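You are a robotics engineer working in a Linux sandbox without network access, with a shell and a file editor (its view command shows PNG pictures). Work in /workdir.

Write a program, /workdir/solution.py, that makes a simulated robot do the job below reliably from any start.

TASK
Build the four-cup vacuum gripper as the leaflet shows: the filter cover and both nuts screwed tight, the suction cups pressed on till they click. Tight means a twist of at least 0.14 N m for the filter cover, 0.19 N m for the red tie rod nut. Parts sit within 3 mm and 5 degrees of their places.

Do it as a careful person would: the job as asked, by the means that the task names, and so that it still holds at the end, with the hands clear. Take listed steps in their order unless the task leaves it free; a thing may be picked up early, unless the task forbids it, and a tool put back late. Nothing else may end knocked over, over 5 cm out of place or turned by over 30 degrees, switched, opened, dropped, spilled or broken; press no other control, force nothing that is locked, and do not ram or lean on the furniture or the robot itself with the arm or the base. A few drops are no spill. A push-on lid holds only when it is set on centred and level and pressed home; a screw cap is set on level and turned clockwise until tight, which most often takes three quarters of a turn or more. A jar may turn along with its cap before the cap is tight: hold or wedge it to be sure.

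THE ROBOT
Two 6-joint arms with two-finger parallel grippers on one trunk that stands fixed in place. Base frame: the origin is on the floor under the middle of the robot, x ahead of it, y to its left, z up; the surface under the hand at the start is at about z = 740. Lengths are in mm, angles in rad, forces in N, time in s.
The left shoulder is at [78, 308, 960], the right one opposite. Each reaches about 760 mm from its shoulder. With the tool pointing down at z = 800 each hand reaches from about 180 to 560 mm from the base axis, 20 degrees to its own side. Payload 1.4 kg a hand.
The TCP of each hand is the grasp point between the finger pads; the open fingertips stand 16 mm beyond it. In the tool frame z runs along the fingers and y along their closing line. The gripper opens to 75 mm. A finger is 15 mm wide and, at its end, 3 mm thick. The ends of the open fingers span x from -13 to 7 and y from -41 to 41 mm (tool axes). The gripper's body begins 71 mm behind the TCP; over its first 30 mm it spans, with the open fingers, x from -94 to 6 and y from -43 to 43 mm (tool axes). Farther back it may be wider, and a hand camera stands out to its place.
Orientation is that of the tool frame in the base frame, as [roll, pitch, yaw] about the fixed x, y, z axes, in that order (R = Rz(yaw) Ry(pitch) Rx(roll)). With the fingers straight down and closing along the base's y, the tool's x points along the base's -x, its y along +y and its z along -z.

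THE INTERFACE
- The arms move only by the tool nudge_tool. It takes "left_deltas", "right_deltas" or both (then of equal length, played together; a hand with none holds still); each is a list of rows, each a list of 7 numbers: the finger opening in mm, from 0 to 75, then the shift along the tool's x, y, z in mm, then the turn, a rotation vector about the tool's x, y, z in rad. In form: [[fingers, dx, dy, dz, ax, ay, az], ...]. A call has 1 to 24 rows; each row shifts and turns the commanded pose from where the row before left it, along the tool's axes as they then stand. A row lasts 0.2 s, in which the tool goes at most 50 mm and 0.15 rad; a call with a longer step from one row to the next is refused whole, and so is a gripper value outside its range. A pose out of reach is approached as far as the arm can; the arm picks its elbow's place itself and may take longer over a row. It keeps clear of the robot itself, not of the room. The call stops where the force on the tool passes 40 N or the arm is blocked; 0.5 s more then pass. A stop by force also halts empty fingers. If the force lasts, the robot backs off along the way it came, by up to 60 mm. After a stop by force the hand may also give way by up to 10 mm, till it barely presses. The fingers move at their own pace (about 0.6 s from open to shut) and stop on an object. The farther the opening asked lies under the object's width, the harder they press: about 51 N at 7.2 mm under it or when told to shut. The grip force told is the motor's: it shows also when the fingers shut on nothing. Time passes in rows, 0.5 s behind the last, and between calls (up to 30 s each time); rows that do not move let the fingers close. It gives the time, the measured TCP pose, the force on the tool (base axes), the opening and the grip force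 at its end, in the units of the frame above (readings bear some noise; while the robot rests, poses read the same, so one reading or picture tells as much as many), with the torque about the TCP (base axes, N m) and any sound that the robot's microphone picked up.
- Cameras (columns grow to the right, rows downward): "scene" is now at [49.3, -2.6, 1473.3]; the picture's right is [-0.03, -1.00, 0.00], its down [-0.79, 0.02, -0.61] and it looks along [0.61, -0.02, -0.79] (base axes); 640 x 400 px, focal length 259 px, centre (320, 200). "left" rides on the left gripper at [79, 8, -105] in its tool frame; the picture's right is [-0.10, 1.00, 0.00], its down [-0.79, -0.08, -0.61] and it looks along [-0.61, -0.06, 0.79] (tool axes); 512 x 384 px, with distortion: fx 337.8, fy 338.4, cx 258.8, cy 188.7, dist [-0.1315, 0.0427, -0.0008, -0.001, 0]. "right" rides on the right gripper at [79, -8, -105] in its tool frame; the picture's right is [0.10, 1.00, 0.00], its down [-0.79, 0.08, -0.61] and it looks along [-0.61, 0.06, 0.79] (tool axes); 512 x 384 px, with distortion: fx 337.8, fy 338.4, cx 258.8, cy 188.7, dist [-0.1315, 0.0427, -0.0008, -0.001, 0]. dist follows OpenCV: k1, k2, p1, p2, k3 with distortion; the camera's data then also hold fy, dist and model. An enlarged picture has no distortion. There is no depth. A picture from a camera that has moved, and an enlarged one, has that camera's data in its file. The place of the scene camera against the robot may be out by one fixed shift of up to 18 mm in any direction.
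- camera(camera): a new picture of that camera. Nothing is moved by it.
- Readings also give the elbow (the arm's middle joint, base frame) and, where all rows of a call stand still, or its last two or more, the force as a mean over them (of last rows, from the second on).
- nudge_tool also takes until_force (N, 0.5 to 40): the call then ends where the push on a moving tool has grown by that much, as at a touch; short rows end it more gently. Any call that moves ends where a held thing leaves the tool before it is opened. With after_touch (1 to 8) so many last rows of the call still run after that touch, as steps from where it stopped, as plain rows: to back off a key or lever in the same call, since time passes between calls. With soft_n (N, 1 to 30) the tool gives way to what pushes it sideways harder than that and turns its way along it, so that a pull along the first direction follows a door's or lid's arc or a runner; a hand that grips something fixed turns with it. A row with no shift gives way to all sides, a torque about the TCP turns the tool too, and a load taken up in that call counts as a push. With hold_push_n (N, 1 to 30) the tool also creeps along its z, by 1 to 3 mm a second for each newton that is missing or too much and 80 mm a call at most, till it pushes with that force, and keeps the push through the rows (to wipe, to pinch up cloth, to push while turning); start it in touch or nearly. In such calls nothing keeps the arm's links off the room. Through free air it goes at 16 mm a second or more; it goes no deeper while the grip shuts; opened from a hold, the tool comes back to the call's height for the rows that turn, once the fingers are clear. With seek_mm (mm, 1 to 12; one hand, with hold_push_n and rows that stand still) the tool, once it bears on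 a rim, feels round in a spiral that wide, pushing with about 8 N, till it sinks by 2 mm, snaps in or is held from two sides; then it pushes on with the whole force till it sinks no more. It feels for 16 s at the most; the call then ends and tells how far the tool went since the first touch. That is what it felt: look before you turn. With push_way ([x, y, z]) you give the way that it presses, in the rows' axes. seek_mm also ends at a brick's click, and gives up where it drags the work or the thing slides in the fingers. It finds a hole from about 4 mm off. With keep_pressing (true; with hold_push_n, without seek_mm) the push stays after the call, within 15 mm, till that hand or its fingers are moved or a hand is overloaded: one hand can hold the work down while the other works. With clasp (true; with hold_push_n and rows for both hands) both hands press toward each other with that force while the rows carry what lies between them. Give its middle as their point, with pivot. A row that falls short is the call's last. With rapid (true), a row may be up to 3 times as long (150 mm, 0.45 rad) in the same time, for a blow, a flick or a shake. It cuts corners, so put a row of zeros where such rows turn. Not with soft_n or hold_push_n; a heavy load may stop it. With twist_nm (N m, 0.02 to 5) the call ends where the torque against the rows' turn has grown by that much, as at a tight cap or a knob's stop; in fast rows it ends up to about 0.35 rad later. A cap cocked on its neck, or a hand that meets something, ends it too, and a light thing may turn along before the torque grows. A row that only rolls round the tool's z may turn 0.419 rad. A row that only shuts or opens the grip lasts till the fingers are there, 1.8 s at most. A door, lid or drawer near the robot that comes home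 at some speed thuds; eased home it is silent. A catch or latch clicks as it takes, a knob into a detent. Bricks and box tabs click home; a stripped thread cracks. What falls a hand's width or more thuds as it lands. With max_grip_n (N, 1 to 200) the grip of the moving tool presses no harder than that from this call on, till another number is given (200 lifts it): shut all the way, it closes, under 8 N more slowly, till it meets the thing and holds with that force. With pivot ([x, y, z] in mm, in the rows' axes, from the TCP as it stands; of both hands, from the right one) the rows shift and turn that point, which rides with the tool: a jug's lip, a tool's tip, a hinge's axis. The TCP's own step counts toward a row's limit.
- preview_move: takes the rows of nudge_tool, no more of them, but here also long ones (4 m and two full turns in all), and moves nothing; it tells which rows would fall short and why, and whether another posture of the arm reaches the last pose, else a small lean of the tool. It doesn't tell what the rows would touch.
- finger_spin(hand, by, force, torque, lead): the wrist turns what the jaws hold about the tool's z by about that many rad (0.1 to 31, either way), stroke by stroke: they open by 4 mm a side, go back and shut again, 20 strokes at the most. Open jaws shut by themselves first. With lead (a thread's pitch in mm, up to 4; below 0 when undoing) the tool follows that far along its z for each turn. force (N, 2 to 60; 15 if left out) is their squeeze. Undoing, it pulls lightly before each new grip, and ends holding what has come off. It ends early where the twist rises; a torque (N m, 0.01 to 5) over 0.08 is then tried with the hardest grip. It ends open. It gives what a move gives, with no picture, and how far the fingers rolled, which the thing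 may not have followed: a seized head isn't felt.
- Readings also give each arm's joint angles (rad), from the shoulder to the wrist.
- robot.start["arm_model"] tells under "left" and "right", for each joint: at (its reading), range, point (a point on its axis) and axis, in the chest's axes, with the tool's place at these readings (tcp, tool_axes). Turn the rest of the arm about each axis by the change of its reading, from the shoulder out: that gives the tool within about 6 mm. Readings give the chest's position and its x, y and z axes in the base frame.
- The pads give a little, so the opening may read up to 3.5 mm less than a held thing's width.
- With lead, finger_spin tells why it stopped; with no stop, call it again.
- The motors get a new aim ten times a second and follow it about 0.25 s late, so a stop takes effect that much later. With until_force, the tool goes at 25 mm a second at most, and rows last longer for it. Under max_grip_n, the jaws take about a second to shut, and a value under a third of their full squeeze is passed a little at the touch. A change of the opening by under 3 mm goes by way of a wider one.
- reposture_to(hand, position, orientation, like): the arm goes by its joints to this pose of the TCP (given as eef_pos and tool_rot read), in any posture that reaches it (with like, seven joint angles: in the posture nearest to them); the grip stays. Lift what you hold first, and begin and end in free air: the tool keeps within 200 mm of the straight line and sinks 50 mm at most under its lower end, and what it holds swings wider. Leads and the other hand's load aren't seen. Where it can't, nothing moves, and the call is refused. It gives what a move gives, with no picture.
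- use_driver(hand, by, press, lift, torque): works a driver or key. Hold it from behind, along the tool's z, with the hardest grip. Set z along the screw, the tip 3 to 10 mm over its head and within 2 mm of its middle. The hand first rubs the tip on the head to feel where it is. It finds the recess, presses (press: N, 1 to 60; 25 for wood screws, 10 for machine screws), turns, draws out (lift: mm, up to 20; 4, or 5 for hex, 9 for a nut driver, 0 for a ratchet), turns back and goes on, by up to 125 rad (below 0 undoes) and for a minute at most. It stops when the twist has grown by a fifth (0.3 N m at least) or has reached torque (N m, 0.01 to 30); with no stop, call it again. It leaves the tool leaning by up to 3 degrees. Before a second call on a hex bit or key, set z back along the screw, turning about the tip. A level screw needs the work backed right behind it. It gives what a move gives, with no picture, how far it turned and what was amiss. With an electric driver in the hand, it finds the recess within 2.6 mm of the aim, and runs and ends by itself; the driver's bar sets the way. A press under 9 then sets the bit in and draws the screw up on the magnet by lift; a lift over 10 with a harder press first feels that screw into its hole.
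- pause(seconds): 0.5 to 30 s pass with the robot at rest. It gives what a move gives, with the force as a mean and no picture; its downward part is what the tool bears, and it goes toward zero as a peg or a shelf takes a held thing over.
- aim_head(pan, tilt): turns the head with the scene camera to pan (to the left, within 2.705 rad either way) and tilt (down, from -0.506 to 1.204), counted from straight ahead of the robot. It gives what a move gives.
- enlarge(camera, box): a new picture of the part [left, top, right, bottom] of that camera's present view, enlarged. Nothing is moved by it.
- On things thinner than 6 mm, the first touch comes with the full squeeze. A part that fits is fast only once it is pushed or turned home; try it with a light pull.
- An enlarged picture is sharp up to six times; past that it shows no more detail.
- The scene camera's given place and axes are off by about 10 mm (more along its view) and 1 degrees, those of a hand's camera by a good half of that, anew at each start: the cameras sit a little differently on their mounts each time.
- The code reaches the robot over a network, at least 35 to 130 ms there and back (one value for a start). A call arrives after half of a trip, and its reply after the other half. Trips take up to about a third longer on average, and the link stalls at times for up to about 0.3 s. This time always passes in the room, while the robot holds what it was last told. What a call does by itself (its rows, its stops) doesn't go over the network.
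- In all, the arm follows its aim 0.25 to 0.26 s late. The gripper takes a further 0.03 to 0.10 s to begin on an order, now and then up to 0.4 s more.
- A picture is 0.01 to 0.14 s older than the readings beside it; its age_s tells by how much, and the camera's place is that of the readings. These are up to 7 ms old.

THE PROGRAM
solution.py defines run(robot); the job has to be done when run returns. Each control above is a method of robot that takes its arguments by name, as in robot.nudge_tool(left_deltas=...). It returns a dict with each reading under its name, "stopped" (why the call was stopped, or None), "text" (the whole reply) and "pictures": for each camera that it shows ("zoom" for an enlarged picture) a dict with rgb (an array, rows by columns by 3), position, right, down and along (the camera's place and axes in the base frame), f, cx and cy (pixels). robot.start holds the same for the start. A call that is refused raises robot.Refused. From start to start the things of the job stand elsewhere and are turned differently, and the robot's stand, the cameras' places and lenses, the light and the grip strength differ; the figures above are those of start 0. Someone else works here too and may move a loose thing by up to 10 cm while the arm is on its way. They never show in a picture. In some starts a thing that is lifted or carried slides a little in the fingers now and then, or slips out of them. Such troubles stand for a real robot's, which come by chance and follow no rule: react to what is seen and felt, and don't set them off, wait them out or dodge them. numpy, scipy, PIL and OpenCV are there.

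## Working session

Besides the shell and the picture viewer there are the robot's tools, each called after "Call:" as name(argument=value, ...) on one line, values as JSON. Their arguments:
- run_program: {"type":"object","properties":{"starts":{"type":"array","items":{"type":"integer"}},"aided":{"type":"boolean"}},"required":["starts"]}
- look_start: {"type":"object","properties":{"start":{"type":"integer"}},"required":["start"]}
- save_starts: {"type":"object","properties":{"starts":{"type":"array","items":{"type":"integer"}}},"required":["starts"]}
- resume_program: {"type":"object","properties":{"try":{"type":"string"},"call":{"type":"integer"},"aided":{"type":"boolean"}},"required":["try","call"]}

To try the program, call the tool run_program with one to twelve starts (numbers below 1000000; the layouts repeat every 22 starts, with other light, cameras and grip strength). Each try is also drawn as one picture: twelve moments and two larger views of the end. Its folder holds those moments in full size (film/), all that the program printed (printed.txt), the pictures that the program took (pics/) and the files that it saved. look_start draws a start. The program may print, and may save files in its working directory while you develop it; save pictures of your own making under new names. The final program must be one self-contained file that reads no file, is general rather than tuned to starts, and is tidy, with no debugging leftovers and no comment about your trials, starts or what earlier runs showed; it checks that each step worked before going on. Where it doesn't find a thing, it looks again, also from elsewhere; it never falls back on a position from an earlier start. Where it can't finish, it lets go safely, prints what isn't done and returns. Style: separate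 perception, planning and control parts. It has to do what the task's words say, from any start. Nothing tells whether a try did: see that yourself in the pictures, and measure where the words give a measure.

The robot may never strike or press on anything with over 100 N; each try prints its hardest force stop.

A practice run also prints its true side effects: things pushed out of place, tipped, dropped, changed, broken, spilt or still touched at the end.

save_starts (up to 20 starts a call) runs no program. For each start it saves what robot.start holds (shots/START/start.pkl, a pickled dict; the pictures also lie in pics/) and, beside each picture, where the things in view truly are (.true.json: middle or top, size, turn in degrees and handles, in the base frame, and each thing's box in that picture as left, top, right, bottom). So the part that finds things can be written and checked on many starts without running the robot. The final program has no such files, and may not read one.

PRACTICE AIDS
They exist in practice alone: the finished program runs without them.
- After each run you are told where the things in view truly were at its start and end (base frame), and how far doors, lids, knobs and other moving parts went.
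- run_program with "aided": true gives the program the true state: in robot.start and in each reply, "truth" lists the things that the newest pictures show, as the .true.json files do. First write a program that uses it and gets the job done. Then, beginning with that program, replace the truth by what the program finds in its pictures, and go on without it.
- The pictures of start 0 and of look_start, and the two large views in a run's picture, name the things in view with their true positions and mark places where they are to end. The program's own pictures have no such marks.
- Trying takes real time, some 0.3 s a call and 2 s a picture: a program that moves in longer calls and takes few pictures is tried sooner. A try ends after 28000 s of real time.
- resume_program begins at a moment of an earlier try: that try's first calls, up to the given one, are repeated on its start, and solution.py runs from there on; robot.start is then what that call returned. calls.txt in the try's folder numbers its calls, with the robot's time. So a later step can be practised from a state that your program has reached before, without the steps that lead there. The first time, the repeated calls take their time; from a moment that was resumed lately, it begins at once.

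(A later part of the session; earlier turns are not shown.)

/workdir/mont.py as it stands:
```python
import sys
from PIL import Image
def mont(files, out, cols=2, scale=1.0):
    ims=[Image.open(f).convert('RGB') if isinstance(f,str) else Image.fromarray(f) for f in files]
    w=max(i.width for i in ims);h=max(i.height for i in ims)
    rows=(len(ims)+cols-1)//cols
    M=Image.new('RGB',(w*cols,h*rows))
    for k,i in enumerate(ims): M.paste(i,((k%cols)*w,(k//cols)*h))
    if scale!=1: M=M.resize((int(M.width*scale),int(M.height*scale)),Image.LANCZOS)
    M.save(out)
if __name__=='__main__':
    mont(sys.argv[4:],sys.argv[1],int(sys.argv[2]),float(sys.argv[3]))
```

```bash
cd /workdir && cat src/k_build.py; cat exp/hooks.py
```

```text
# ======================================================================================
# Control: the steps of the leaflet
# ======================================================================================

ATTEMPTS, MOST_STROKES, MOST_TAPS = 6, 40, 8
SEEN, HIGHEST_SEAT = 0.47, 3.5


class Builder(Handler):
    """Puts the parts in their places one after the other."""

    def __init__(self, robot):
        super().__init__(robot)
        self.to_do = list(SLOTS)

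    def build(self):
        self.persist(self.get_ready)
        checkpoint(self, 'ready')  #dev
        self.persist(self.set_up_flange)
        self.fill_slots()

    def fill_slots(self):
        while self.to_do:
            slot = self.to_do[0]
            checkpoint(self, f'before {slot.kind.name} {slot.at[0]}')  #dev
            arm = self.persist(self.place, slot)
            if slot.kind.torque:
                checkpoint(self, f'screw {slot.kind.name} {arm.hand}')  #dev
                self.persist(self.screw, arm, slot)
            self.to_do.remove(slot)
        checkpoint(self, 'end')  #dev

    def persist(self, step, *arguments):
        """Does a step; after a setback it frees the hands, looks at the table and does it again in another way."""
        for attempt in range(ATTEMPTS):
            try:
                if attempt:
                    self.free_hands()
                    self.survey()
                return step(*arguments)
            except Setback as setback:
                say('SETBACK', setback)  #dev
                print(f'Setback: {setback}.')
                self.world.failed_grips += self.grips_in_use
                self.grips_in_use = []
        raise Impasse

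    def set_up_flange(self):
        """Stands the flange where the hands can screw on it, after clearing that place."""
        world, world.site = self.world, None
        _, site, in_the_way = min(building_sites(world, self.models), key=lambda site: site[0], default=(None,) * 3)
        if site is None:
            raise Setback('there is no room to build in')
        say('SITE', site.pose.p, round(site.pose.yaw / RAD), [part.kind.name for part in in_the_way])  #dev
        world.site = site.pose
        for part in in_the_way:
            if part in world.loose:
                self.set_aside(part)
        flange = self.put_down(*self.fetch([world.assembly], lambda planner: planner.seating_goals(site)))
        if norm(flange.pose.p - site.pose.p) > 12:
            raise Setback('the flange does not stand where it should')

    def find_assembly(self, arm, view=None):
        """Brings the pose of the assembly up to date with what a hand's camera sees."""
        assembly, view = self.world.assembly, view or arm.look()
        others = self.world.bodies(assembly) + ([arm.held.body] if arm.load else [])
        fit = sight_assembly(view, assembly, others)
        shot(self, arm, view, [(assembly.shape, fit.motion * assembly.pose)], others, 'assembly')  #dev
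        say('assembly', round(fit.support, 2), fit.count, tw(assembly.pose, fit.motion * assembly.pose), versus(assembly.at(fit.motion * assembly.pose)))  #dev
        if fit.support < 0.42:
            raise Setback('the flange is not where it was')
        self.world.replace(assembly, assembly.at(fit.motion * assembly.pose))
        return fit.motion * assembly.pose

    def height_over_seat(self, arm, slot):
        """How far over its seat a part that has been let go is seen, or None if it is not there."""
        world, view = self.world, arm.look()
        frame = self.find_assembly(arm, view)
        seated, others = Thing(slot.kind, frame * Pose(None, slot.at)), [(world.assembly_without(slot).shape, frame)]
        height, support = sight_height(view, seated, others, min(slot.depth, 20) + 3)
        shot(self, arm, view, [(seated.shape, seated.pose.shifted(height * UP))], others, 'verify')  #dev
        say('VERIFY', slot.kind.name, round(height, 1), round(support, 2), versus(seated))  #dev
        if slot.kind.torque and support > SEEN:
            world.fill(slot, max(height, 0.0))
        return height if support > SEEN else None

    def place(self, slot):
        """Fetches a part, joins it to the assembly and looks whether it has stayed in its place; gives the arm."""
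        world, kind = self.world, slot.kind
        if not world.parts(kind):
            self.search(kind)
        arm, grip = self.fetch(world.parts(kind), lambda planner: planner.seating_goals(world.seat(slot), slot.depth))
        for attempt in range(3):
            over = self.insert(arm, slot, grip)
            left_at, load, width = arm.pose, arm.load, arm.width
            world.fill(slot, max(0.0, over) if kind.torque else 0.0)
            self.let_go(arm, grip.opening, max(HOVER, slot.depth - 20))
            height = self.height_over_seat(arm, slot)
            if kind.torque or (attempt or slot.captive if height is None else height < HIGHEST_SEAT):
                return arm
            arm.descend(left_at, (20, 10, 0))
            arm.grip(0.0, max_grip_n=kind.squeeze)
            say('TAKE BACK', arm.width, width)  #dev
            if abs(arm.width - width) > 1.2:
                self.let_go(arm, grip.opening, max(HOVER, slot.depth - 20))
                if slot.captive:
                    return arm
                world.vacate(slot)
                raise Setback(f'the {kind.name} has not stayed in its place')
            world.vacate(slot)
            arm.load = load
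            arm.move(arm.pose.shifted((slot.depth + 30) * UP), 5, -kind.weight)
        raise Setback(f'the {kind.name} does not stay in its place')

    def insert(self, arm, slot, grip):
        """Slides the load into its place, starts it on its thread or presses it on; gives how far it is from its seat."""
        kind = slot.kind
        join = self.start_thread if kind.torque else self.press_on if kind is CUP else self.slide_in
        misses = []
        self.hover(arm, slot, grip)
        for _ in range(3 if kind is SPRING else 6):
            seated = self.line_up(arm, slot, grip)
            aim = seated.shifted(next_offset(misses[1:]))
            arm.descend(aim.shifted(slot.depth * UP), (9, 5.5, 2.5))
            say('before', aim.p - seated.p, tw(seated.shifted(slot.depth * UP), arm.pose))  #dev
            joined = join(arm, slot, grip, aim)
            self.check_hold(arm)
            arm.relax()
            if joined:
                return arm.pose.p[2] - seated.p[2]
            misses += [] if kind is SPRING else [aim.p - seated.p]
            arm.move(arm.pose.shifted((seated.p[2] + slot.depth + 14 - arm.pose.p[2]) * UP), 5, -kind.weight)
            if not kind.round:
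                self.hover(arm, slot, grip)
        raise Setback(f'the {kind.name} does not go into its place')

    def hover(self, arm, slot, grip):
        """Brings the load over its place; a bar stays aside, where it does not hide the assembly."""
        mouth = grip.pose.shifted(slot.depth * UP)
        if slot.kind.round:
            self.go(arm, arm.joints(mouth.shifted(30 * UP)))
            arm.move(seating_pose(arm.load, slot, self.find_assembly(arm), grip.pose).shifted((slot.depth + 14) * UP))
        else:
            asides = [mouth.shifted(mouth.R @ (50, side, 0) * (1, 1, 0) + 45 * UP) for side in (-55, 55)]
            self.go(arm, max((arm.model.joints(pose) for pose in asides), key=joint_slack))

    def line_up(self, arm, slot, grip):
        """Looks at the assembly and the load, and gives the tool pose that seats it."""
        frame = self.find_assembly(arm)
        recognised = self.inspect(arm)
        seated = seating_pose(arm.load, slot, frame, grip.pose)
        if not recognised or angle_between(seated.axis, grip.pose.axis) > 15 * RAD:
            raise Setback(f'the {slot.kind.name} does not lie in the fingers as it should')
        if not slot.kind.round:
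            arm.move(seated.shifted((slot.depth + 25) * UP), 10)
        return seated

    def slide_in(self, arm, slot, grip, seated):
        """Gets the load into the mouth of its place and slides it down."""
        def left_to_go():
            return arm.pose.p[2] - seated.p[2]

        if not (self.tap_in if slot.kind is SPRING else self.feel_in)(arm, seated.shifted(slot.depth * UP)):
            return False
        rise = self.planner().rise(arm.hand, seated, grip.opening)
        rise = min(rise, slot.kind.free_fall) if rise > 2 else 0.0
        arm.move(Pose(seated.R, (*arm.pose.p[:2], seated.p[2] + rise)), 6, 0.0 if rise else 1.5)
        if left_to_go() > rise + 2.5:
            arm.press(7.0)
        say('  SHORT', slot.kind.name, round(rise, 1), tw(seated, arm.pose), arm.read('wrist_force'))  #dev
        return left_to_go() < rise + HIGHEST_SEAT

    def feel_in(self, arm, mouth):
        """Lowers a load into a mouth that guides it, and feels round if it bears on the rim."""
        arm.move(mouth.shifted(-6 * UP), 2)
        say('  tap', tw(mouth, arm.pose), arm.read('wrist_force'))  #dev
        if arm.pose.p[2] > mouth.p[2] - 4:
            arm.seek(3.0)
            say('  seek', tw(mouth, arm.pose), arm.read('wrist_force'), first_line(self))  #dev
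        return arm.pose.p[2] < mouth.p[2] - 4

    def tap_in(self, arm, mouth):
        """Taps round with a load that would rather stick to the rim of its mouth than slide on it, till it sinks in."""
        misses, aim = [], mouth
        for _ in range(MOST_TAPS):
            arm.move(aim.shifted(-8.5 * UP), 2.5, onward=True)
            say('  TAP', len(misses), aim.p - mouth.p, tw(mouth, arm.pose), arm.read('wrist_force'))  #dev
            if arm.pose.p[2] < mouth.p[2] - 4.5:
                return True
            misses.append(arm.pose.p - mouth.p)
            aim = mouth.shifted(next_offset(misses))
            above = (max(miss[2] for miss in misses) + 3) * UP
            arm.move(Pose(mouth.R, (*arm.model.tool(arm.aim).p[:2], mouth.p[2])).shifted(above), onward=True)
            arm.move(aim.shifted(above))
        return False

    def turning_grips(self, arm, slot):
        world = self.world
        planner = Planner(world, self.models, world.things(world.assembly) + [world.assembly_without(slot)])
        return planner.turning_range(world.seat(slot), arm.hand)

    def start_thread(self, arm, slot, grip, seated):
        """Sets the load on its thread, gives it a first turn and tries with a light pull whether it has taken."""
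        arm.move(seated.shifted((slot.depth - 8) * UP), 2)
        say('  tap', tw(seated, arm.pose), arm.read('wrist_force'))  #dev
        if arm.pose.p[2] - seated.p[2] > slot.depth - 0.7:
            arm.seek(2.5)
            say('  seek', tw(seated, arm.pose), arm.read('wrist_force'), first_line(self))  #dev
        arm.move(Pose(seated.R, arm.pose.p), push=0.0)
        span = max(3, len(self.turning_grips(arm, slot)) - 1) * DIRECTIONS[1]
        arm.roll(arm.pose.turned_about(rot_z(-span), arm.held.pose.p), 0.08, 4.0)
        say('  turned', round(span / RAD), tw(seated, arm.pose), arm.read('wrist_force'), arm.twist, first_line(self))  #dev
        arm.relax()
        low = arm.pose
        arm.move(low.shifted(7 * UP))
        lifted = arm.pose.p[2] - low.p[2]
        say('  pull', tw(low, arm.pose), arm.read('wrist_force'))  #dev
        arm.move(low, onward=True)
        return lifted < 2.5

    def press_on(self, arm, slot, grip, seated):
        """Sets a cup on its stud, feels for that if need be, and presses till it clicks."""
        snaps = self.rig.snaps
        arm.move(seated.shifted((slot.depth - 8) * UP), 2)
        say('  tap', tw(seated, arm.pose), arm.read('wrist_force'), first_line(self))  #dev
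        if self.rig.snaps == snaps:
            arm.seek(2.5)
            say('  seek', tw(seated, arm.pose), arm.read('wrist_force'), first_line(self))  #dev
        for push in (8, 12, 16):
            if self.rig.snaps == snaps:
                arm.press(push)
                say('  press', push, tw(seated, arm.pose), arm.read('wrist_force'), arm.width, first_line(self))  #dev
        return self.rig.snaps > snaps

    def regrip(self, arm, slot, squeeze):
        """Grips a part on its thread at the start of a stroke; gives its axis point and the angle of the stroke."""
        for _ in range(2):
            run = self.turning_grips(arm, slot)
            if len(run) < 3:
                raise Setback(f'the hand has no room to turn the {slot.kind.name}')
            if norm(arm.pose.twist_to(run[0].pose)[:3]) > 25:
                self.go(arm, arm.joints(run[0].pose.shifted(HOVER * UP)))
                self.find_assembly(arm)
        arm.roll(run[0].pose, 0.13, 0.0)
        seat = self.world.seat(slot).pose.p
        self.height_over_seat(arm, slot)
        shift = (self.world.seat(slot).pose.p - seat) * (1, 1, 0)
        if norm(arm.pose.p - run[0].pose.p - shift) > 1.5:
            arm.move(run[0].pose.shifted(shift))
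        arm.grip(0.0, max_grip_n=squeeze)
        if abs(arm.width - slot.kind.grip[1]) > 4:
            self.let_go(arm, slot.kind.grip[1] + 11)
            raise Setback(f'the fingers missed the {slot.kind.name}')
        return arm.pose(PAD), (len(run) - 1) * DIRECTIONS[1]

    def screw(self, arm, slot):
        """Turns a part down its thread, stroke by stroke, and tightens it once it resists."""
        resists, push, doubts, arm.opening = False, 9.0, 0, slot.kind.grip[1] + 11
        for _ in range(MOST_STROKES):
            axis, span = self.regrip(arm, slot, 45.0 if resists else 15.0)
            start, tight = arm.pose, False
            if resists:
                twist = self.tighten(arm, slot, [start.turned_about(rot_z(-angle), axis) for angle in np.arange(0.07, span, 0.07)], push)
                resists, tight = twist > 0.12, twist > 1.35 * slot.kind.torque
                push = min(push + 4 * resists, 21.0)
            else:
                resists = arm.roll(start.turned_about(rot_z(-span), axis), 0.1, 2.5, twist_nm=0.1) or arm.twist > 0.12
                say('stroke', round(span / RAD), tw(start, arm.pose), arm.twist, first_line(self))  #dev
            arm.relax()
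            arm.grip(slot.kind.grip[1] + 11)
            if tight:
                self.let_go(arm, arm.opening)
                height, doubts = self.height_over_seat(arm, slot), doubts + 1
                if doubts > 2 or height is not None and height < HIGHEST_SEAT - 0.5:
                    self.world.fill(slot)
                    return
        self.let_go(arm, arm.opening)
        raise Setback(f'the {slot.kind.name} does not get tight')

    def tighten(self, arm, slot, poses, push):
        """Turns in small steps, pressing down so that the flange stays put; gives the twist that was reached."""
        arm.press(push)
        twists = []
        for pose in poses:
            arm.play([arm.joints(pose)] * 2, onward=True)
            twists.append(arm.twist)
            if np.mean(twists[-3:]) > slot.kind.torque + 0.11 or np.sum(np.greater(twists, 0.16)) > 5:
                break
        say('TIGHTEN', push, np.array(twists), tw(poses[len(twists) - 1], arm.pose), first_line(self))  #dev
        return np.mean(twists[-3:])

    def finish(self):
        """Leaves both hands empty and clear, and tells what is not done."""
        def clear_away():
            self.free_hands()
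            for arm in self.arms.values():
                self.park(arm)

        try:
            self.persist(clear_away)
        except Impasse:
            print('The hands could not be parked.')
        left = [slot.kind.name for slot in self.to_do]
        print('Not done: ' + ', '.join(left) + '.' if left else 'The vacuum gripper is built.')


def seating_pose(load, slot, frame, near):
    """The tool pose, turned no more than need be from a given one, that has a load in its place."""
    held = near * load.pose
    if slot.kind.round:
        R = turn_onto(held.axis, frame.axis) @ held.R
    else:
        R = max((frame.R, frame.R @ rot_z(math.pi)), key=lambda R: R[:, 0] @ held.R[:, 0])
    return Pose(R, frame(slot.at)) * load.pose.inv()


def next_offset(misses, reach=1.2):
    """The level offset from an estimated place that is best tried next, when those before did not come within reach of it."""
    grid = np.array([(x, y, 0) for x in np.linspace(-5, 5, 41) for y in np.linspace(-5, 5, 41)])
    belief = (1 + (grid ** 2).sum(1) / 6) ** -3
    for miss in misses:
        belief *= 0.03 + ramp(np.linalg.norm((grid - miss)[:, :2], axis=1), reach - 0.4, reach + 0.4)
    return grid[np.argmax((cdist(grid, grid) < reach) @ belief)]


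def run(robot):
    builder = Builder(robot)
    try:
        builder.build()
    except Impasse:
        print('This step has failed too often.')
    builder.finish()


# ---------------- development hooks ----------------
import pickle, time, base64, zlib
np.set_printoptions(precision=2, suppress=True, linewidth=200)
_LOG = open('log.txt', 'a')
CALLS = [0]
NOW = [0.0]
TRUTH = []
def say(*a):
    print(f'[{CALLS[0]} {NOW[0]:.0f}s]', *a, file=_LOG, flush=True)
_call = Rig.call
LIMIT = [2900]
def _logged(self, name, **k):
    if NOW[0] > LIMIT[0]:
        LIMIT[0] += 150; say('TIME LIMIT'); raise Impasse
    try:
        r = _call(self, name, **k)
    except Setback as e:
        CALLS[0] += 1; say('REFUSED', name, e); raise
    CALLS[0] += 1; NOW[0] = r.get('time_s', NOW[0])
    for t in r.get('truth', []) if name in ('enlarge', 'camera') else []: TRUTH.append((CALLS[0], t))
    if name not in ('enlarge', 'camera'):
        opts = {a: b for a, b in k.items() if 'deltas' not in a}
        h = 'left' if 'left_deltas' in k or k.get('hand') == 'left' else 'right'
        lines = [l for l in r['text'].split('\n') if l and 'joints allow' not in l and not l.startswith(('left_', 'right_', 'time_s', 'chest', 'head pan'))]
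        if h + '_eef_pos' in r:
            print(f'[{CALLS[0]} {NOW[0]:.1f}]', name[:5], h[0], len(k.get(h + '_deltas', [])), opts or '', 'p', r[h + '_eef_pos'], 'F', r.get(h + '_mean force', r[h + '_wrist_force']), 'T', r[h + '_ft_torque'],
                  'w', r[h + '_grip_width'], r[h + '_finger_force'], lines or '', file=open('moves.txt', 'a'))
    return r
Rig.call = _logged
KINDS = {k.name: k for k in BOARDS + [LEAFLET, FLANGE, CARRIER, KEEPER] + list(ROUND_KINDS)}
def _p(p): return (p.R, p.p)
def _t(t): return t and (t.kind.name, _p(t.pose))
def _T(t): return t and Thing(KINDS[t[0]], Pose(*t[1]))
def state_of(job):
    w = job.world
    return dict(calls=CALLS[0], site=w.site and _p(w.site), close=[t in w.seen_close for t in w.loose], table=(_p(w.table.frame), w.table.half), scene=_p(w.scene_pose), things=[_t(t) for t in w.boards + [w.leaflet, w.assembly] + w.loose], filled=[SLOTS.index(s) for s in w.filled], over=list(w.filled.values()),
                arms={h: dict(values=a.model.values, sightings=[(q, _p(s), W) for q, s, W in a.model.sightings], seat=(_p(a.model.seat_seen), a.model.seat_weight),
                              push=a.push, hold=a.hold and (_t(a.hold.thing), a.hold.hand, (a.hold.channel[1], 0, 0, 0.0, a.hold.place), _p(a.hold.pose), a.hold.opening, a.hold.cost), balance=a.balance, opening=a.opening, load=_t(a.load), lens={k: v for k, v in a.lens.items() if k != 'rgb'}) for h, a in job.arms.items()})
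def restore_world(w, d):
    w.table = Table.__new__(Table); w.table.frame, w.table.half = Pose(*d['table'][0]), d['table'][1]; w.scene_pose = Pose(*d['scene'])
    T = [_T(t) for t in d['things']]; w.boards, w.leaflet, w.assembly, w.loose = T[:2], T[2], T[3], T[4:]
    w.site = d.get('site') and Pose(*d['site']); w.seen_close = [t for t, c in zip(w.loose, d.get('close', [])) if c]
    for k, h in zip(d['filled'], d.get('over', [0.0] * 20)): w.fill(SLOTS[k], h)
    return w
def restore_model(m, a):
    m.adopt(a['values']); m.sightings = [(q, Pose(*s), W) for q, s, W in a['sightings']]; m.seat_seen, m.seat_weight = Pose(*a['seat'][0]), a['seat'][1]
    return m
def resumed(cls, robot, blob):
    d = pickle.loads(zlib.decompress(base64.b64decode(blob)))
    if 'left_eef_pos' not in robot.start:
        robot.start = robot.pause(seconds=0.5); d['calls'] += 1
    robot.start = dict(robot.start, pictures={h: d['arms'][h]['lens'] for h in SIDE})
    job = cls(robot); restore_world(job.world, d); CALLS[0] = d['calls']; job.to_do = SLOTS[len(job.world.filled):]
    for h, a in d['arms'].items():
        arm = job.arms[h]; restore_model(arm.model, a); arm.balance, arm.opening, arm.load = a['balance'], a['opening'], _T(a['load']); arm.push = a.get('push', 0.0); h = a.get('hold'); arm.hold = h and Grip(_T(h[0]), h[1], Hold(*h[2]), Pose(*h[3]), h[4], h[5])
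    return job
def checkpoint(job, label):
    pickle.dump(state_of(job), open(f'state_{CALLS[0]:04d}.pkl', 'wb')); say('CHECKPOINT', label)
def shot(job, arm, view, bodies, others, label):
    im = (255 * np.clip(view.rgb / np.percentile(view.rgb, 99.5), 0, 1) ** .8).astype(np.uint8); im = cv2.resize(im, None, fx=2, fy=2, interpolation=cv2.INTER_CUBIC)
    if bodies:
        for p in (Outline(view, bodies, others, 3).pixels + .5) * 2 - .5: im[int(round(p[1])), int(round(p[0]))] = (255, 0, 255)
    cv2.imwrite(f'v{CALLS[0]:04d}_{label}.jpg', im[..., ::-1], [1, 88])
    pickle.dump(dict(state=state_of(job), hand=arm.hand, q=arm.q, width=arm.width, picture=view.picture, pose=_p(view.pose)), open(f'v{CALLS[0]:04d}_{label}.pkl', 'wb'))
def tw(a, b):
    t = a.twist_to(b); return f'{t[:3].round(2)} {(t[3:] / RAD).round(1)}'
def truth(*names):
    return [(t['name'][-7:], t['centre'], t['yaw'], t['tilt'], t['foot_top_z']) for c, t in TRUTH if c == CALLS[0] and any(n in t['name'] for n in names)]
def desc(g): return f"{g.hand[0]}{g.channel[1] or ''} dir{round(azimuth(-g.pose.R[:,0])/RAD)} lean{round(slant_of(g.pose.R.T@UP)/RAD)} sl{round(g.slant/RAD)} op{g.opening:.0f}"
def first_line(job): return job.rig.reading['text'].split('time_s')[0].strip().replace('\n', ' | ')[:230]
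def versus(thing):
    key = {'carrier bar': 'carrier', 'keeper bar': 'keeper', 'filter element': 'element'}.get(thing.kind.name, thing.kind.name.split()[-1])
    m = thing.pose(thing.kind.shape.middle)
    c = [t for k, t in TRUTH if k == CALLS[0] and key in t['name'] and (key != 'cup' or 'suction' in t['name'])]
    if not c: return ''
    t = min(c, key=lambda t: norm(vec(*t['centre']) - m))
    return f"TRUE{(vec(*t['centre']) - m).round(1)} tilt{t['tilt']} yaw{t['yaw']}"
def overview(job, view):
    im = (255 * np.clip(view.rgb / np.percentile(view.rgb, 99.5), 0, 1) ** .8).astype(np.uint8)
    for p in Outline(view, job.world.bodies(), (), 3).pixels: im[int(round(p[1])), int(round(p[0]))] = (255, 0, 255)
    cv2.imwrite(f'v{CALLS[0]:04d}_scan.jpg', im[..., ::-1], [1, 88])
    pic = dict(view.picture, rgb=view.picture['rgb'].astype(np.float16))
    pickle.dump(dict(state=state_of(job), picture=pic), open(f'v{CALLS[0]:04d}_scan.pkl', 'wb'))
    w = job.world; say('SURVEY missing', [(k.name, w.missing(k)) for k in ROUND_KINDS + (CARRIER, KEEPER) if w.missing(k)], versus(w.assembly))
```

```bash
cd /workdir && cat tmp/lg.sh tmp/mv.sh; ls runs | tail -14; grep -n "SETBACK\|TAKE BACK\|VERIFY plunger" runs/025_start30/log.txt runs/025_start31/log.txt | cut -c1-200
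```

```text
#!/bin/bash
# lg.sh run from to : compact log lines between calls
awk -F'[][ ]' -v a=$2 -v b=$3 '$2>=a && $2<=b' runs/$1/log.txt | sed -E 's/ +/ /g; s/\[ /[/g; s/ \]/]/g; s/^\[([0-9]+) [0-9]+s\]/\1/' | cut -c1-${4:-170}
#!/bin/bash
awk -F'[][ ]' -v a=$2 -v b=$3 '$2>=a && $2<=b' runs/$1/moves.txt | sed -E "s/'push_way': [^}]*//; s/; the commanded pose.*//" | cut -c1-${4:-200}
023_start7
024_start5
025_start22
025_start23
025_start24
025_start25
025_start26
025_start30
025_start31
025_start35
025_start36
025_start37
025_start38
025_start41
runs/025_start30/log.txt:147:[362 602s] TAKE BACK 21.1 21.2
runs/025_start30/log.txt:172:[403 680s] SETBACK the spring is not where it was
runs/025_start30/log.txt:284:[653 1069s] VERIFY plunger 1.2 0.76 TRUE[ 4.5  1.7 -1.6] tilt0 yaw17.0
runs/025_start30/log.txt:298:[677 1107s] VERIFY plunger 0.2 0.82 TRUE[ 5.  -1.1 -0.9] tilt0 yaw-134.0
runs/025_start30/log.txt:311:[699 1141s] VERIFY plunger 0.7 0.76 TRUE[ 6.4  1.6 -1.4] tilt0 yaw87.0
runs/025_start30/log.txt:334:[736 1210s] VERIFY plunger 12.3 0.19 TRUE[  4.4  -1.5 -13.5] tilt0 yaw131.0
runs/025_start30/log.txt:335:[740 1217s] TAKE BACK 18.5 18.5
runs/025_start30/log.txt:343:[755 1236s] VERIFY plunger -1.4 0.22 TRUE[  3.8  -0.2 -12.9] tilt0 yaw131.0
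runs/025_start30/log.txt:495:[1086 1796s] SETBACK the nut does not get tight
runs/025_start30/log.txt:695:[1490 2618s] SETBACK the flange is not where it was
runs/025_start30/log.txt:702:[1503 2640s] SETBACK the suction cup is not where it was
runs/025_start30/log.txt:703:[1514 2647s] SETBACK the flange, a board or the leaflet is not in view
runs/025_start30/log.txt:704:[1524 2650s] SETBACK the flange, a board or the leaflet is not in view
runs/025_start30/log.txt:705:[1534 2654s] SETBACK the flange, a board or the leaflet is not in view
runs/025_start30/log.txt:706:[1544 2657s] SETBACK the flange, a board or the leaflet is not in view
runs/025_start31/log.txt:231:[553 913s] VERIFY plunger 0.3 0.72 TRUE[-1.4  4.  -0.3] tilt0 yaw-52.0
runs/025_start31/log.txt:244:[576 949s] VERIFY plunger 1.0 0.83 TRUE[-0.5  5.2 -0.6] tilt0 yaw2.0
runs/025_start31/log.txt:287:[653 1078s] SETBACK the plunger does not go into its place
runs/025_start31/log.txt:303:[702 1146s] VERIFY plunger -0.0 0.39 TRUE[  0.2   5.8 -12.4] tilt0 yaw99.0
runs/025_start31/log.txt:305:[707 1153s] TAKE BACK 18.5 18.5
runs/025_start31/log.txt:309:[713 1160s] SETBACK the plunger does not lie in the fingers as it should
runs/025_start31/log.txt:325:[761 1219s] VERIFY plunger 14.8 0.39 TRUE[ -0.    6.1 -12.9] tilt0 yaw-6.0
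runs/025_start31/log.txt:327:[766 1227s] TAKE BACK 18.5 18.5
runs/025_start31/log.txt:335:[781 1247s] VERIFY plunger -0.2 0.38 TRUE[  0.7   6.8 -12.2] tilt0 yaw-5.0
runs/025_start31/log.txt:349:[805 1302s] VERIFY plunger -0.0 0.85 TRUE[ 0.9  5.4 -1.1] tilt0 yaw136.0
runs/025_start31/log.txt:378:[899 1496s] SETBACK the flange is not where it was
runs/025_start31/log.txt:623:[1405 2582s] SETBACK the suction cup does not go into its place
runs/025_start31/log.txt:683:[1515 2830s] SETBACK the suction cup does not go into its place
runs/025_start31/log.txt:702:[1570 2927s] SETBACK the suction cup is not where it was
```

```bash
cd /workdir && cat dev.py; cat tmp/mock.py; cat tmp/scan.py
```

```text
import sys,pickle,glob,os,time
import numpy as np
np.set_printoptions(precision=2,suppress=True,linewidth=200)
for _f in sorted(glob.glob('/workdir/src/*.py')):
    exec(compile(open(_f).read(),_f,'exec'),globals())
from mont import mont
def load(run): return pickle.load(open(f'/workdir/runs/{run}/log.pkl','rb'))
def readpose(r,h): return Pose(Rotation.from_euler('xyz', r[h+'_tool_rot']).as_matrix(), r[h+'_eef_pos'])
def readq(r,h): return np.delete(np.array(r[h+'_joint angles']),2)
def campose(p): return Pose(Rotation.from_matrix(np.c_[p['right'],p['down'],p['along']]).as_matrix(),p['position'])
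def draw(view,bodies,others=(),z=1,g=.8,im=None,col=(255,0,255)):
    if im is None:
        im=(255*np.clip(view.rgb/np.percentile(view.rgb,99.5),0,1)**g).astype(np.uint8); im=cv2.resize(im,None,fx=z,fy=z,interpolation=cv2.INTER_CUBIC)
    if bodies:
        o=Outline(view,bodies,others,3)
        for p in (o.pixels+.5)*z-.5: im[int(round(p[1])),int(round(p[0]))]=col
    return im
import io
_h=open('/workdir/exp/hooks.py').read()
exec(_h[_h.index('KINDS = {'):_h.index('def resumed')])
def rec(f):
    d=pickle.load(open(f,'rb')); w=restore_world(World(),d['state']); a=d['state']['arms'][d['hand']]; m=restore_model(ArmModel(d['hand']),a)
    v=View(d['picture'],Pose(*d['pose']),a['balance'],[(hand_shape(d['width'],0.7),m.mount.inv())])
    return w,m,v,d,_T(a['load'])
import dev, sys, time, traceback
from dev import *
from tmp.scan import load_world
G=dev.__dict__; LOG=[]
def desc(g): return f"{g.hand[0]}{g.channel[1] or ''} d{round(azimuth(-g.pose.R[:,0])/RAD)} l{round(slant_of(g.pose.R.T@UP)/RAD)} s{round(g.slant/RAD)} o{g.opening:.0f}"
G.update(say=lambda *a: LOG.append(' '.join(map(str,a))) if a[0] in ('PLAN','SETBACK','HINDRANCE','SITE','BAD') else None, shot=lambda *a:None, checkpoint=lambda *a:None, tw=lambda *a:'', versus=lambda *a:'', first_line=lambda *a:'', desc=desc, overview=lambda *a:None)
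say=G['say']
class Fake:
    class Refused(Exception): pass
    def __init__(s):
        s.t=0; s.n=0; s.pose={h:tool_pose(h,vec(0.1,0.3,1.5,1.3,1.57,0.1)) for h in SIDE}; s.start=s.reply(); s.start['pictures']={h:None for h in SIDE}
    def reply(s):
        r=dict(stopped=None,text='')
        for h,p in s.pose.items():
            r.update({h+'_eef_pos':p.p,h+'_tool_rot':Rotation.from_matrix(p.R).as_euler('xyz'),h+'_wrist_force':[0,0,0],h+'_ft_torque':[0,0,0],h+'_joint angles':[0]*7})
        return r
    def nudge_tool(s,**k):
        h='left' if 'left_deltas' in k else 'right'; rows=k[h+'_deltas']; s.t+=.6+.2*len(rows); s.n+=1; worst=9
        for r in rows:
            if norm(r[1:4])>50 or norm(r[4:])>.15 or not 0<=r[0]<=75: raise s.Refused(str(np.round(r,2)))
            s.pose[h]=s.pose[h]*Pose(rot(r[4:]),r[1:4]); worst=min(worst,joint_slack(joints_for(h,s.pose[h].R,s.pose[h].p)))
        if worst<-0.05: say('BAD','slack',round(worst,2),traceback.extract_stack()[-5].name,traceback.extract_stack()[-6].name)
        return s.reply()
G['giving']=lambda *a: np.zeros(6)
Arm.width=property(lambda a: a.opening if a.opening>0 else a.fake)
Arm.twist=property(lambda a: 0.4)
class Mock(Builder):
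    def survey(s):
        for arm in s.arms.values(): s.park(arm)
        s.world.carried=False
    def get_ready(s): s.survey()
    def search(s,kind):
        say('BAD','search',kind.name); s.world.loose.append(Thing(kind,Pose(None,(685,-268,740))))
    def sight(s,arm,thing): s.rig.robot.n+=7; return s.world.replace(thing,thing.at(thing.pose))
    def take(s,thing,grip): s.arms[grip.hand].fake=grip.place[1]; return super().take(thing,grip)
    def inspect(s,arm): s.rig.robot.n+=7; return True
    def press_on(s,*a): super().press_on(*a); return True
    def find_assembly(s,arm,view=None): s.rig.robot.n+=7; return s.world.assembly.pose
    def height_over_seat(s,arm,slot):
        s.rig.robot.n+=7
        if slot.kind.torque: s.world.fill(slot,slot.depth-1)
        return 0.0
    def start_thread(s,*a): super().start_thread(*a); return True
    def regrip(s,arm,slot,squeeze): arm.fake=slot.kind.grip[1]; return super().regrip(arm,slot,squeeze)
import json
def setup(k):
    r=Fake(); b=Mock(r); b.world=w=load_world(k)
    T=json.load(open(glob.glob(f'/workdir/shots/{k}/pics/*scene*true.json')[0]))['things']
    A=[];B=[]
    for t in w.loose:
        if t.kind.round:
            c=min((vec(*x['centre']) for x in T),key=lambda c:norm(c-t.middle))
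            if norm(c-t.middle)<32: A.append(c[:2]);B.append(t.middle[:2])
    M=cv2.estimateAffinePartial2D(np.array(A),np.array(B),ransacReprojThreshold=4)[0]; ang=math.atan2(M[1,0],M[0,0])
    for h,a in b.arms.items():
        v=ArmModel.USUAL.copy(); s=shoulder(h); c=vec(500,s[1]); v[6:8]=M[:,:2]@c+M[:,2]-(rot_z(ang)[:2,:2]@(c-s[:2])+s[:2]); v[11]=ang; a.model.adopt(v)
    return r,b
def mock(k,verbose=False):
    LOG.clear(); t0=time.time(); r,b=setup(k); G['print']=lambda *a:None
    try: b.build()
    except Impasse: pass
    except Exception: LOG.append('BAD '+traceback.format_exc()[-700:])
    b.finish()
    short=[l for l in LOG if not l.startswith('PLAN')]; plans=[l for l in LOG if l.startswith('PLAN')]
    print(k,'left',len(b.to_do),'sim',round(r.t),'cpu',round(time.time()-t0),'legs',len(plans),'maxcost',max(float(l.split()[-2]) for l in plans) if plans else None,'|',' | '.join(LOG if verbose else dict.fromkeys(short)).replace('| PLAN','\n   PLAN'),flush=True)
    return b
if __name__=='__main__':
    for k in sys.argv[1:]:
        if k!='-v': mock(int(k),'-v' in sys.argv)
from dev import *
def scan(k):
    f=glob.glob(f'/workdir/runs/01[12]_start{k}/scan.pkl')[0]; pic,R,p=pickle.load(open(f,'rb')); pic['rgb']=pic['rgb'].astype(np.float32); return pic,Pose(R,p)
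KINDS={k.name:k for k in BOARDS+[LEAFLET,FLANGE,CARRIER,KEEPER]+list(ROUND_KINDS)}
def dump_world(w): return dict(table=w.table.__dict__,scene=w.scene_pose,things=[(t.kind.name,t.pose) for t in w.things()])
def load_world(k):
    d=pickle.load(open(f'/workdir/tmp/world{k}.pkl','rb')); w=World(); w.table=Table.__new__(Table); w.table.__dict__.update(d['table']); w.scene_pose=d['scene']
    T=[Thing(KINDS[n],p) for n,p in d['things']]; w.boards,w.leaflet,w.assembly,w.loose=T[:2],T[2],T[3],T[4:]; return w
if __name__=='__main__':
    for k in map(int,sys.argv[1:]):
        t0=time.time(); w=World(); v=w.read(*scan(k)); pickle.dump(dump_world(w),open(f'tmp/world{k}.pkl','wb'))
        L=w.table.frame.inv()*w.leaflet.pose
        print(k,'%.0fs'%(time.time()-t0),'front',w.table.frame.p[:2].round(),round(w.table.half),'leaflet',L.p[:2].round(),round(L.yaw/RAD),[(kd.name,w.missing(kd)) for kd in ROUND_KINDS+(CARRIER,KEEPER) if w.missing(kd)],[(t.kind.name,'lying' if t.lying else 'inv') for t in w.loose if t.lying or t.inverted],flush=True)
        cv2.imwrite(f'tmp/scan{k}.jpg',draw(v,w.bodies())[...,::-1],[1,92])
```

```bash
cd /workdir && tmp/lg.sh 025_start30 700 760; echo; tmp/lg.sh 025_start31 577 665
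```

```text
701 sight plunger 0.8 0.6 [0.88 1.19 0.05] [0. 0.2 -0.] TRUE[5.9 4.1 -0.3] tilt0 yaw41.0
702 again [3.75 0.35 6.29] [-0.1 -0.7 0.2]
704 again [-0.71 -0.7 -5.95] [0.1 0.3 -0.3]
705 again [-1.3 -0.9 -4.6] [0.1 0.6 0.1]
707 at grip [0. -0.29 1.43] [0. -0.3 0.1]
710 load 0.85 [0.49 0.09 -0.9] [0.2 -0.4 -0.] at [-0.34 0.09 7.14] 18.5 TRUE[6.5 4.5 -0.7] tilt1 yaw41.0
713 assembly 0.8 589 [0.92 1.11 0.66] [0. 0.2 0.2] TRUE[3.8 0.8 -0.7] tilt0 yaw-64.0
715 assembly 0.75 548 [0.21 -0.13 0.33] [0. 0.2 0.1] TRUE[3.6 0.9 -0.3] tilt0 yaw-64.0
716 load 0.87 [-0.11 0.02 0.18] [-0.1 -0.1 0.] at [-0.45 0.11 7.32] 18.5 TRUE[3.3 0.2 -1.6] tilt0 yaw132.0
719 before [0. 0. 0.] [1.31 0.65 2.61] [0.2 -0.2 -0.1]
720 tap [2.01 1.66 2.04] [0.8 -0.4 -0.1] [0.2, -0.4, 1.6]
721 seek [3.85 2.31 -0.04] [3.3 -0. 0.5] [-1.6, -3.4, 4.9] 
724 assembly 0.75 966 [0.15 1.17 1.18] [-0.1 0.1 -0.5] TRUE[3.6 -0.4 -1.2] tilt0 yaw-64.0
725 load 0.87 [0.09 -0.02 -0.11] [-0.2 1.3 0.] at [-0.36 0.09 7.21] 18.5 TRUE[3.7 -0. -2.1] tilt2 yaw132.0
726 again [-7.07 -7.91 -8.55] [-1.9 1.4 0.1]
727 again [-4. -1.97 0.6] [-0.6 0.8 0.3]
730 before [0. 0. 0.] [-0.44 1.26 5.42] [0.2 0.3 0.1]
731 tap [-2.17 -0.05 -5.24] [0. 0.2 0.2] [1.8, 4.4, -0.4]
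732 SHORT plunger 0.0 [-2.01 -0.81 -4.43] [0. 0.1 0.1] [0.7, 0.6, 0.1]
736 assembly 0.57 1187 [-1.13 0.38 0.83] [0. 0.1 0.4] TRUE[4.7 -0.7 -0.8] tilt0 yaw-64.0
736 VERIFY plunger 12.3 0.19 TRUE[4.4 -1.5 -13.5] tilt0 yaw131.0
740 TAKE BACK 18.5 18.5
743 assembly 0.6 508 [0.27 -1.05 0.19] [0.1 0.1 -0.2] TRUE[4.4 0.4 -0.2] tilt0 yaw-64.0
745 assembly 0.67 848 [0.24 -0.55 0.35] [-0. 0.1 -0.] TRUE[4.1 0.9 -0.3] tilt0 yaw-64.0
746 load 0.89 [2.6 0. 3.08] [0.1 -0.5 -0.] at [2.24 0.09 10.29] 18.5 TRUE[3.7 -0.1 -1.7] tilt0 yaw131.0
749 before [0. 0. 0.] [-0.21 0.36 2.04] [-0. 0.1 0.1]
750 tap [-0.17 0.38 -7.38] [0.1 0.1 0.1] [-0.2, 0.3, 0.6]
751 SHORT plunger 0.0 [-0.32 -0.25 -3.19] [-0.3 0.3 0.] [-0.5, 0.8, -1.2]
755 assembly 0.53 749 [-0.13 0.19 0.3] [-0. 0.1 0.1] TRUE[4.3 0.7 -0.3] tilt0 yaw-64.0
755 VERIFY plunger -1.4 0.22 TRUE[3.8 -0.2 -12.9] tilt0 yaw131.0
755 CHECKPOINT before keeper bar 0.0
755 PLAN keeper bar [618.63 393.02 750.2] l dir1 lean21 sl24 op45 > l dir-64 lean24 sl24 op45 1.2 final
759 sight keeper bar 0.87 0.89 [-2.25 -0.41 3.41] [-0.2 -0. 0.1] TRUE[3.6 1.4 -3.6] tilt3 yaw1.0

578 sight plunger 0.44 0.53 [1.43 5.42 0.51] [0.1 0.1 0.] TRUE[-9.4 5.2 7.2] tilt0 yaw-157.0
581 at grip [0.87 0.53 1.51] [-0.1 -0.3 0.1]
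584 load 0.37 [-3.43 0.15 0.69] [0.5 2. -0.] at [-6.98 0.15 8.58] 17.6 TRUE[-12.5 6.3 6.2] tilt1 yaw-157.0
586 assembly 0.71 428 [-1.6 0.16 0.45] [0.1 -0. -0.6] TRUE[0.7 4.7 -0.4] tilt0 yaw-117.0
588 assembly 0.77 806 [1.16 -0.62 0.31] [0.1 0.1 0.6] TRUE[-0.5 5.3 -0.3] tilt0 yaw-117.0
589 load 0.48 [-1.63 0.08 -0.52] [0.1 -0.8 -0.] at [-8.62 0.23 8.06] 17.6 TRUE[-10.4 -4.5 5.] tilt2 yaw-112.0
592 before [0. 0. 0.] [0.25 -0.34 1.93] [0.2 0.1 -0.3]
593 tap [-0.01 -0.2 -5.89] [-0. 0.2 -0.2] [0.4, -0.2, 0.4]
595 SHORT plunger 0.0 [-1.84 -1.75 5.02] [-0.7 0.1 0.2] [-0.8, -0.4, 9.9]
598 assembly 0.8 700 [-0.78 1.3 0.49] [0. 0. -0.2] TRUE[0.3 3.9 -0.5] tilt0 yaw-117.0
599 load 0.44 [-0.15 -0.02 -0.09] [-0. -0.9 0.] at [-8.77 0.21 7.97] 17.6 TRUE[-9.9 -5. 4.9] tilt1 yaw-111.0
600 again [-1.36 -0.41 -6.17] [-0.2 0.4 -0.3]
603 before [0. 0. 0.] [-0.26 -0.31 1.52] [0.1 0. -0.1]
604 tap [-0.02 -0.88 -5.07] [0.1 0. -0.1] [2.0, 2.6, -0.4]
606 SHORT plunger 0.0 [-1.04 -2.12 4.88] [-0.8 0.3 0.1] [-1.5, -1.2, 8.7]
609 assembly 0.75 677 [0. 0.19 0.54] [0.1 -0. 0.] TRUE[0.3 3.8 -0.5] tilt0 yaw-117.0
610 load 0.42 [-0.05 -0.05 -0.23] [0.2 -0.3 -0.] at [-8.81 0.16 7.75] 17.6 TRUE[-8.7 -5. 5.] tilt2 yaw-112.0
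613 again [-0.35 -0.62 -3.96] [-0.3 0.3 -0.1]
614 before [-1.5 0. 0.] [-0.64 0.39 5.07] [0.5 -0.3 0.1]
615 tap [-0.47 -0.17 -4.5] [0. 0.2 -0.3] [-0.4, -0.4, 0.0]
617 SHORT plunger 0.0 [2. 2.65 4.72] [0.8 -0.8 0.3] [0.0, 0.0, 9.3]
620 assembly 0.74 935 [0.35 -0.31 0.49] [0.1 -0. 0.] TRUE[-0. 4.1 -0.5] tilt0 yaw-117.0
621 load 0.5 [-2.52 0.22 -0.95] [-0.2 -1.7 -0.] at [-11.33 0.38 6.8] 17.6 TRUE[-10.4 -6.8 2.9] tilt0 yaw-111.0
622 again [0.74 -2.05 -8.3] [-0.6 0.6 -0.2]
625 before [1.5 0. 0.] [1.39 -0.08 1.42] [-0. 0.1 -0.2]
626 tap [-0.15 -1.48 -7.55] [-0.1 -0. 0.3] [0.5, 0.1, -0.7]
628 SHORT plunger 0.0 [-0.06 -1.05 6.7] [0. -0.3 0.] [0.2, -0.8, 8.3]
631 assembly 0.72 668 [0.58 -0.11 0.41] [0.1 -0. -0.1] TRUE[-0.6 4.2 -0.4] tilt0 yaw-117.0
632 load 0.46 [0.1 0.07 -0.2] [0.1 -0.3 -0.] at [-11.23 0.45 6.59] 17.6 TRUE[-11.2 -6.4 3.6] tilt2 yaw-112.0
635 before [0. -1.75 0.] [0.22 -1.64 3.94] [0. -0.1 0.]
636 tap [1.31 1.01 -2.11] [0.5 -0.5 -0.] [-0.4, -0.3, -0.3]
637 seek [3.93 2.7 -12.65] [4.4 -3.3 0.6] [-0.7, 0.3, 6.3] 
639 SHORT plunger 0.0 [5.65 4.18 6.92] [0.8 -0.3 -0.1] [-1.3, -2.0, 7.8]
642 assembly 0.62 759 [0.5 -0.72 0.3] [0.1 0. 0.] TRUE[-0.1 4.9 -0.3] tilt0 yaw-117.0
643 load 0.46 [-0.07 -0.02 -0.07] [0. 0.1 -0.] at [-11.3 0.43 6.52] 17.6 TRUE[-11.7 -5.6 3.] tilt1 yaw-112.0
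644 again [-2.59 1.72 -4.94] [-0.4 0.4 0.3]
645 again [-0.98 0.38 -5.72] [-0.3 0.4 0.2]
648 before [0. 1.75 0.] [-0.62 1.49 1.32] [-0.2 0.1 0.1]
649 tap [-0.12 1.37 -4.38] [0.1 -0. 0.2] [-0.6, 0.1, -0.3]
651 SHORT plunger 0.0 [1.26 1.53 6.74] [0.3 -0.7 -0.1] [-1.2, -1.2, 8.7]
653 SETBACK the plunger does not go into its place
656 load 0.45 [-0.05 0.01 0.07] [-0.1 0.3 0.] at [-11.35 0.45 6.59] 17.6 TRUE[-13. -3.5 3.5] tilt1 yaw-127.0
656 put down 0.0
663 sight plunger 0.86 0.63 [-13.91 -8.13 0.18] [0. 0.1 0.] TRUE[-0.3 5.3 -0.4] tilt0 yaw-126.0
```

```bash
cd /workdir && cat tmp/stat2.py; ./py tmp/stat2.py 025 2>&1 | cut -c1-220 | head -60; grep -m3 "commanded pose" runs/025_start30/moves.txt | cut -c1-600
```

```text
import re,glob,sys,collections,numpy as np
C=collections.defaultdict(collections.Counter); E=collections.defaultdict(list)
def arr(s): return np.array(s.split(),float)
for f in sorted(sum([glob.glob(f'/workdir/runs/{r}_*/log.txt') for r in sys.argv[1:]],[])):
    lines=open(f).read().splitlines(); run=f.split('/')[-2]; kind=None
    for i,l in enumerate(lines):
        m=re.search(r'CHECKPOINT before (\D+?) -?\d',l)
        if m: kind=m.group(1); n=0
        if '] before ' in l:
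            n+=1; seq=[]
            for l2 in lines[i+1:]:
                w=l2.split('] ',1)[1].split()[0]
                if w not in ('tap','seek','press','TAP','SHORT','turned','pull'): break
                seq.append(w)
            nxt=[x for x in lines[i+1+len(seq):i+4+len(seq)]]
            ok=any('VERIFY' in x for x in nxt[:2])
            key=('seek' if 'seek' in seq else f'tap{seq.count("TAP") or ""}')+(' ok' if ok else ' FAIL')
            C[kind][key]+=1
            e=arr(re.findall(r'\[([^\[\]]*)\]',l)[2]); E[kind].append((np.hypot(*e[:2]),key))
for k in C: print(k,dict(sorted(C[k].items())))
filter element {'seek FAIL': 3, 'seek ok': 2, 'tap FAIL': 3, 'tap ok': 10}
filter cover {'seek ok': 1, 'tap ok': 10}
spacer {'seek FAIL': 1, 'seek ok': 7, 'tap ok': 16}
carrier bar {'seek FAIL': 2, 'seek ok': 4, 'tap ok': 7}
spring {'tap1 ok': 35, 'tap2 ok': 6, 'tap3 ok': 1, 'tap4 ok': 1, 'tap8 FAIL': 21, 'tap8 ok': 1}
plunger {'seek FAIL': 10, 'seek ok': 9, 'tap FAIL': 8, 'tap ok': 38}
keeper bar {'seek FAIL': 4, 'seek ok': 3, 'tap ok': 8}
nut {'seek ok': 1, 'tap ok': 21}
suction cup {'seek FAIL': 22, 'seek ok': 41}
[292 494.5] nudge l 11 {'twist_nm': 0.1} p [332.2, 120.7, 789.9] F [-0.6, 0.0, 0.1] T [-0.04, -0.07, -0.08] w 31.3 13.8 ['stopped in row 6 (left hand): the torque grew by the amount asked; the commanded pose is now the measured one']
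[774 1278.5] nudge l 2 {'hold_push_n': 5.0, 'seek_mm': 3.0, 'push_way': [0.4145655800198453, 9.512343173975421e-05, 0.9100194343058514]} p [335.1, 127.7, 851.5] F [0.19, 0.15, 4.12] T [0.02, -0.04, 0.03] w 27.4 56.6 ['the left tool went since the first touch: [-2.8, 3.1, -10.4]', 'stopped in row 2 (left hand): it sank and bears again, or is held from two sides; the commanded pose is now the measured one']
[1156 1905.8] nudge r 8 {'twist_nm': 0.1} p [370.8, 57.7, 875.6] F [-1.0, 1.0, 1.3] T [0.14, -0.14, -0.01] w 25.0 15.2 ['stopped in row 7 (right hand): the torque grew by the amount asked; the commanded pose is now the measured one']
```

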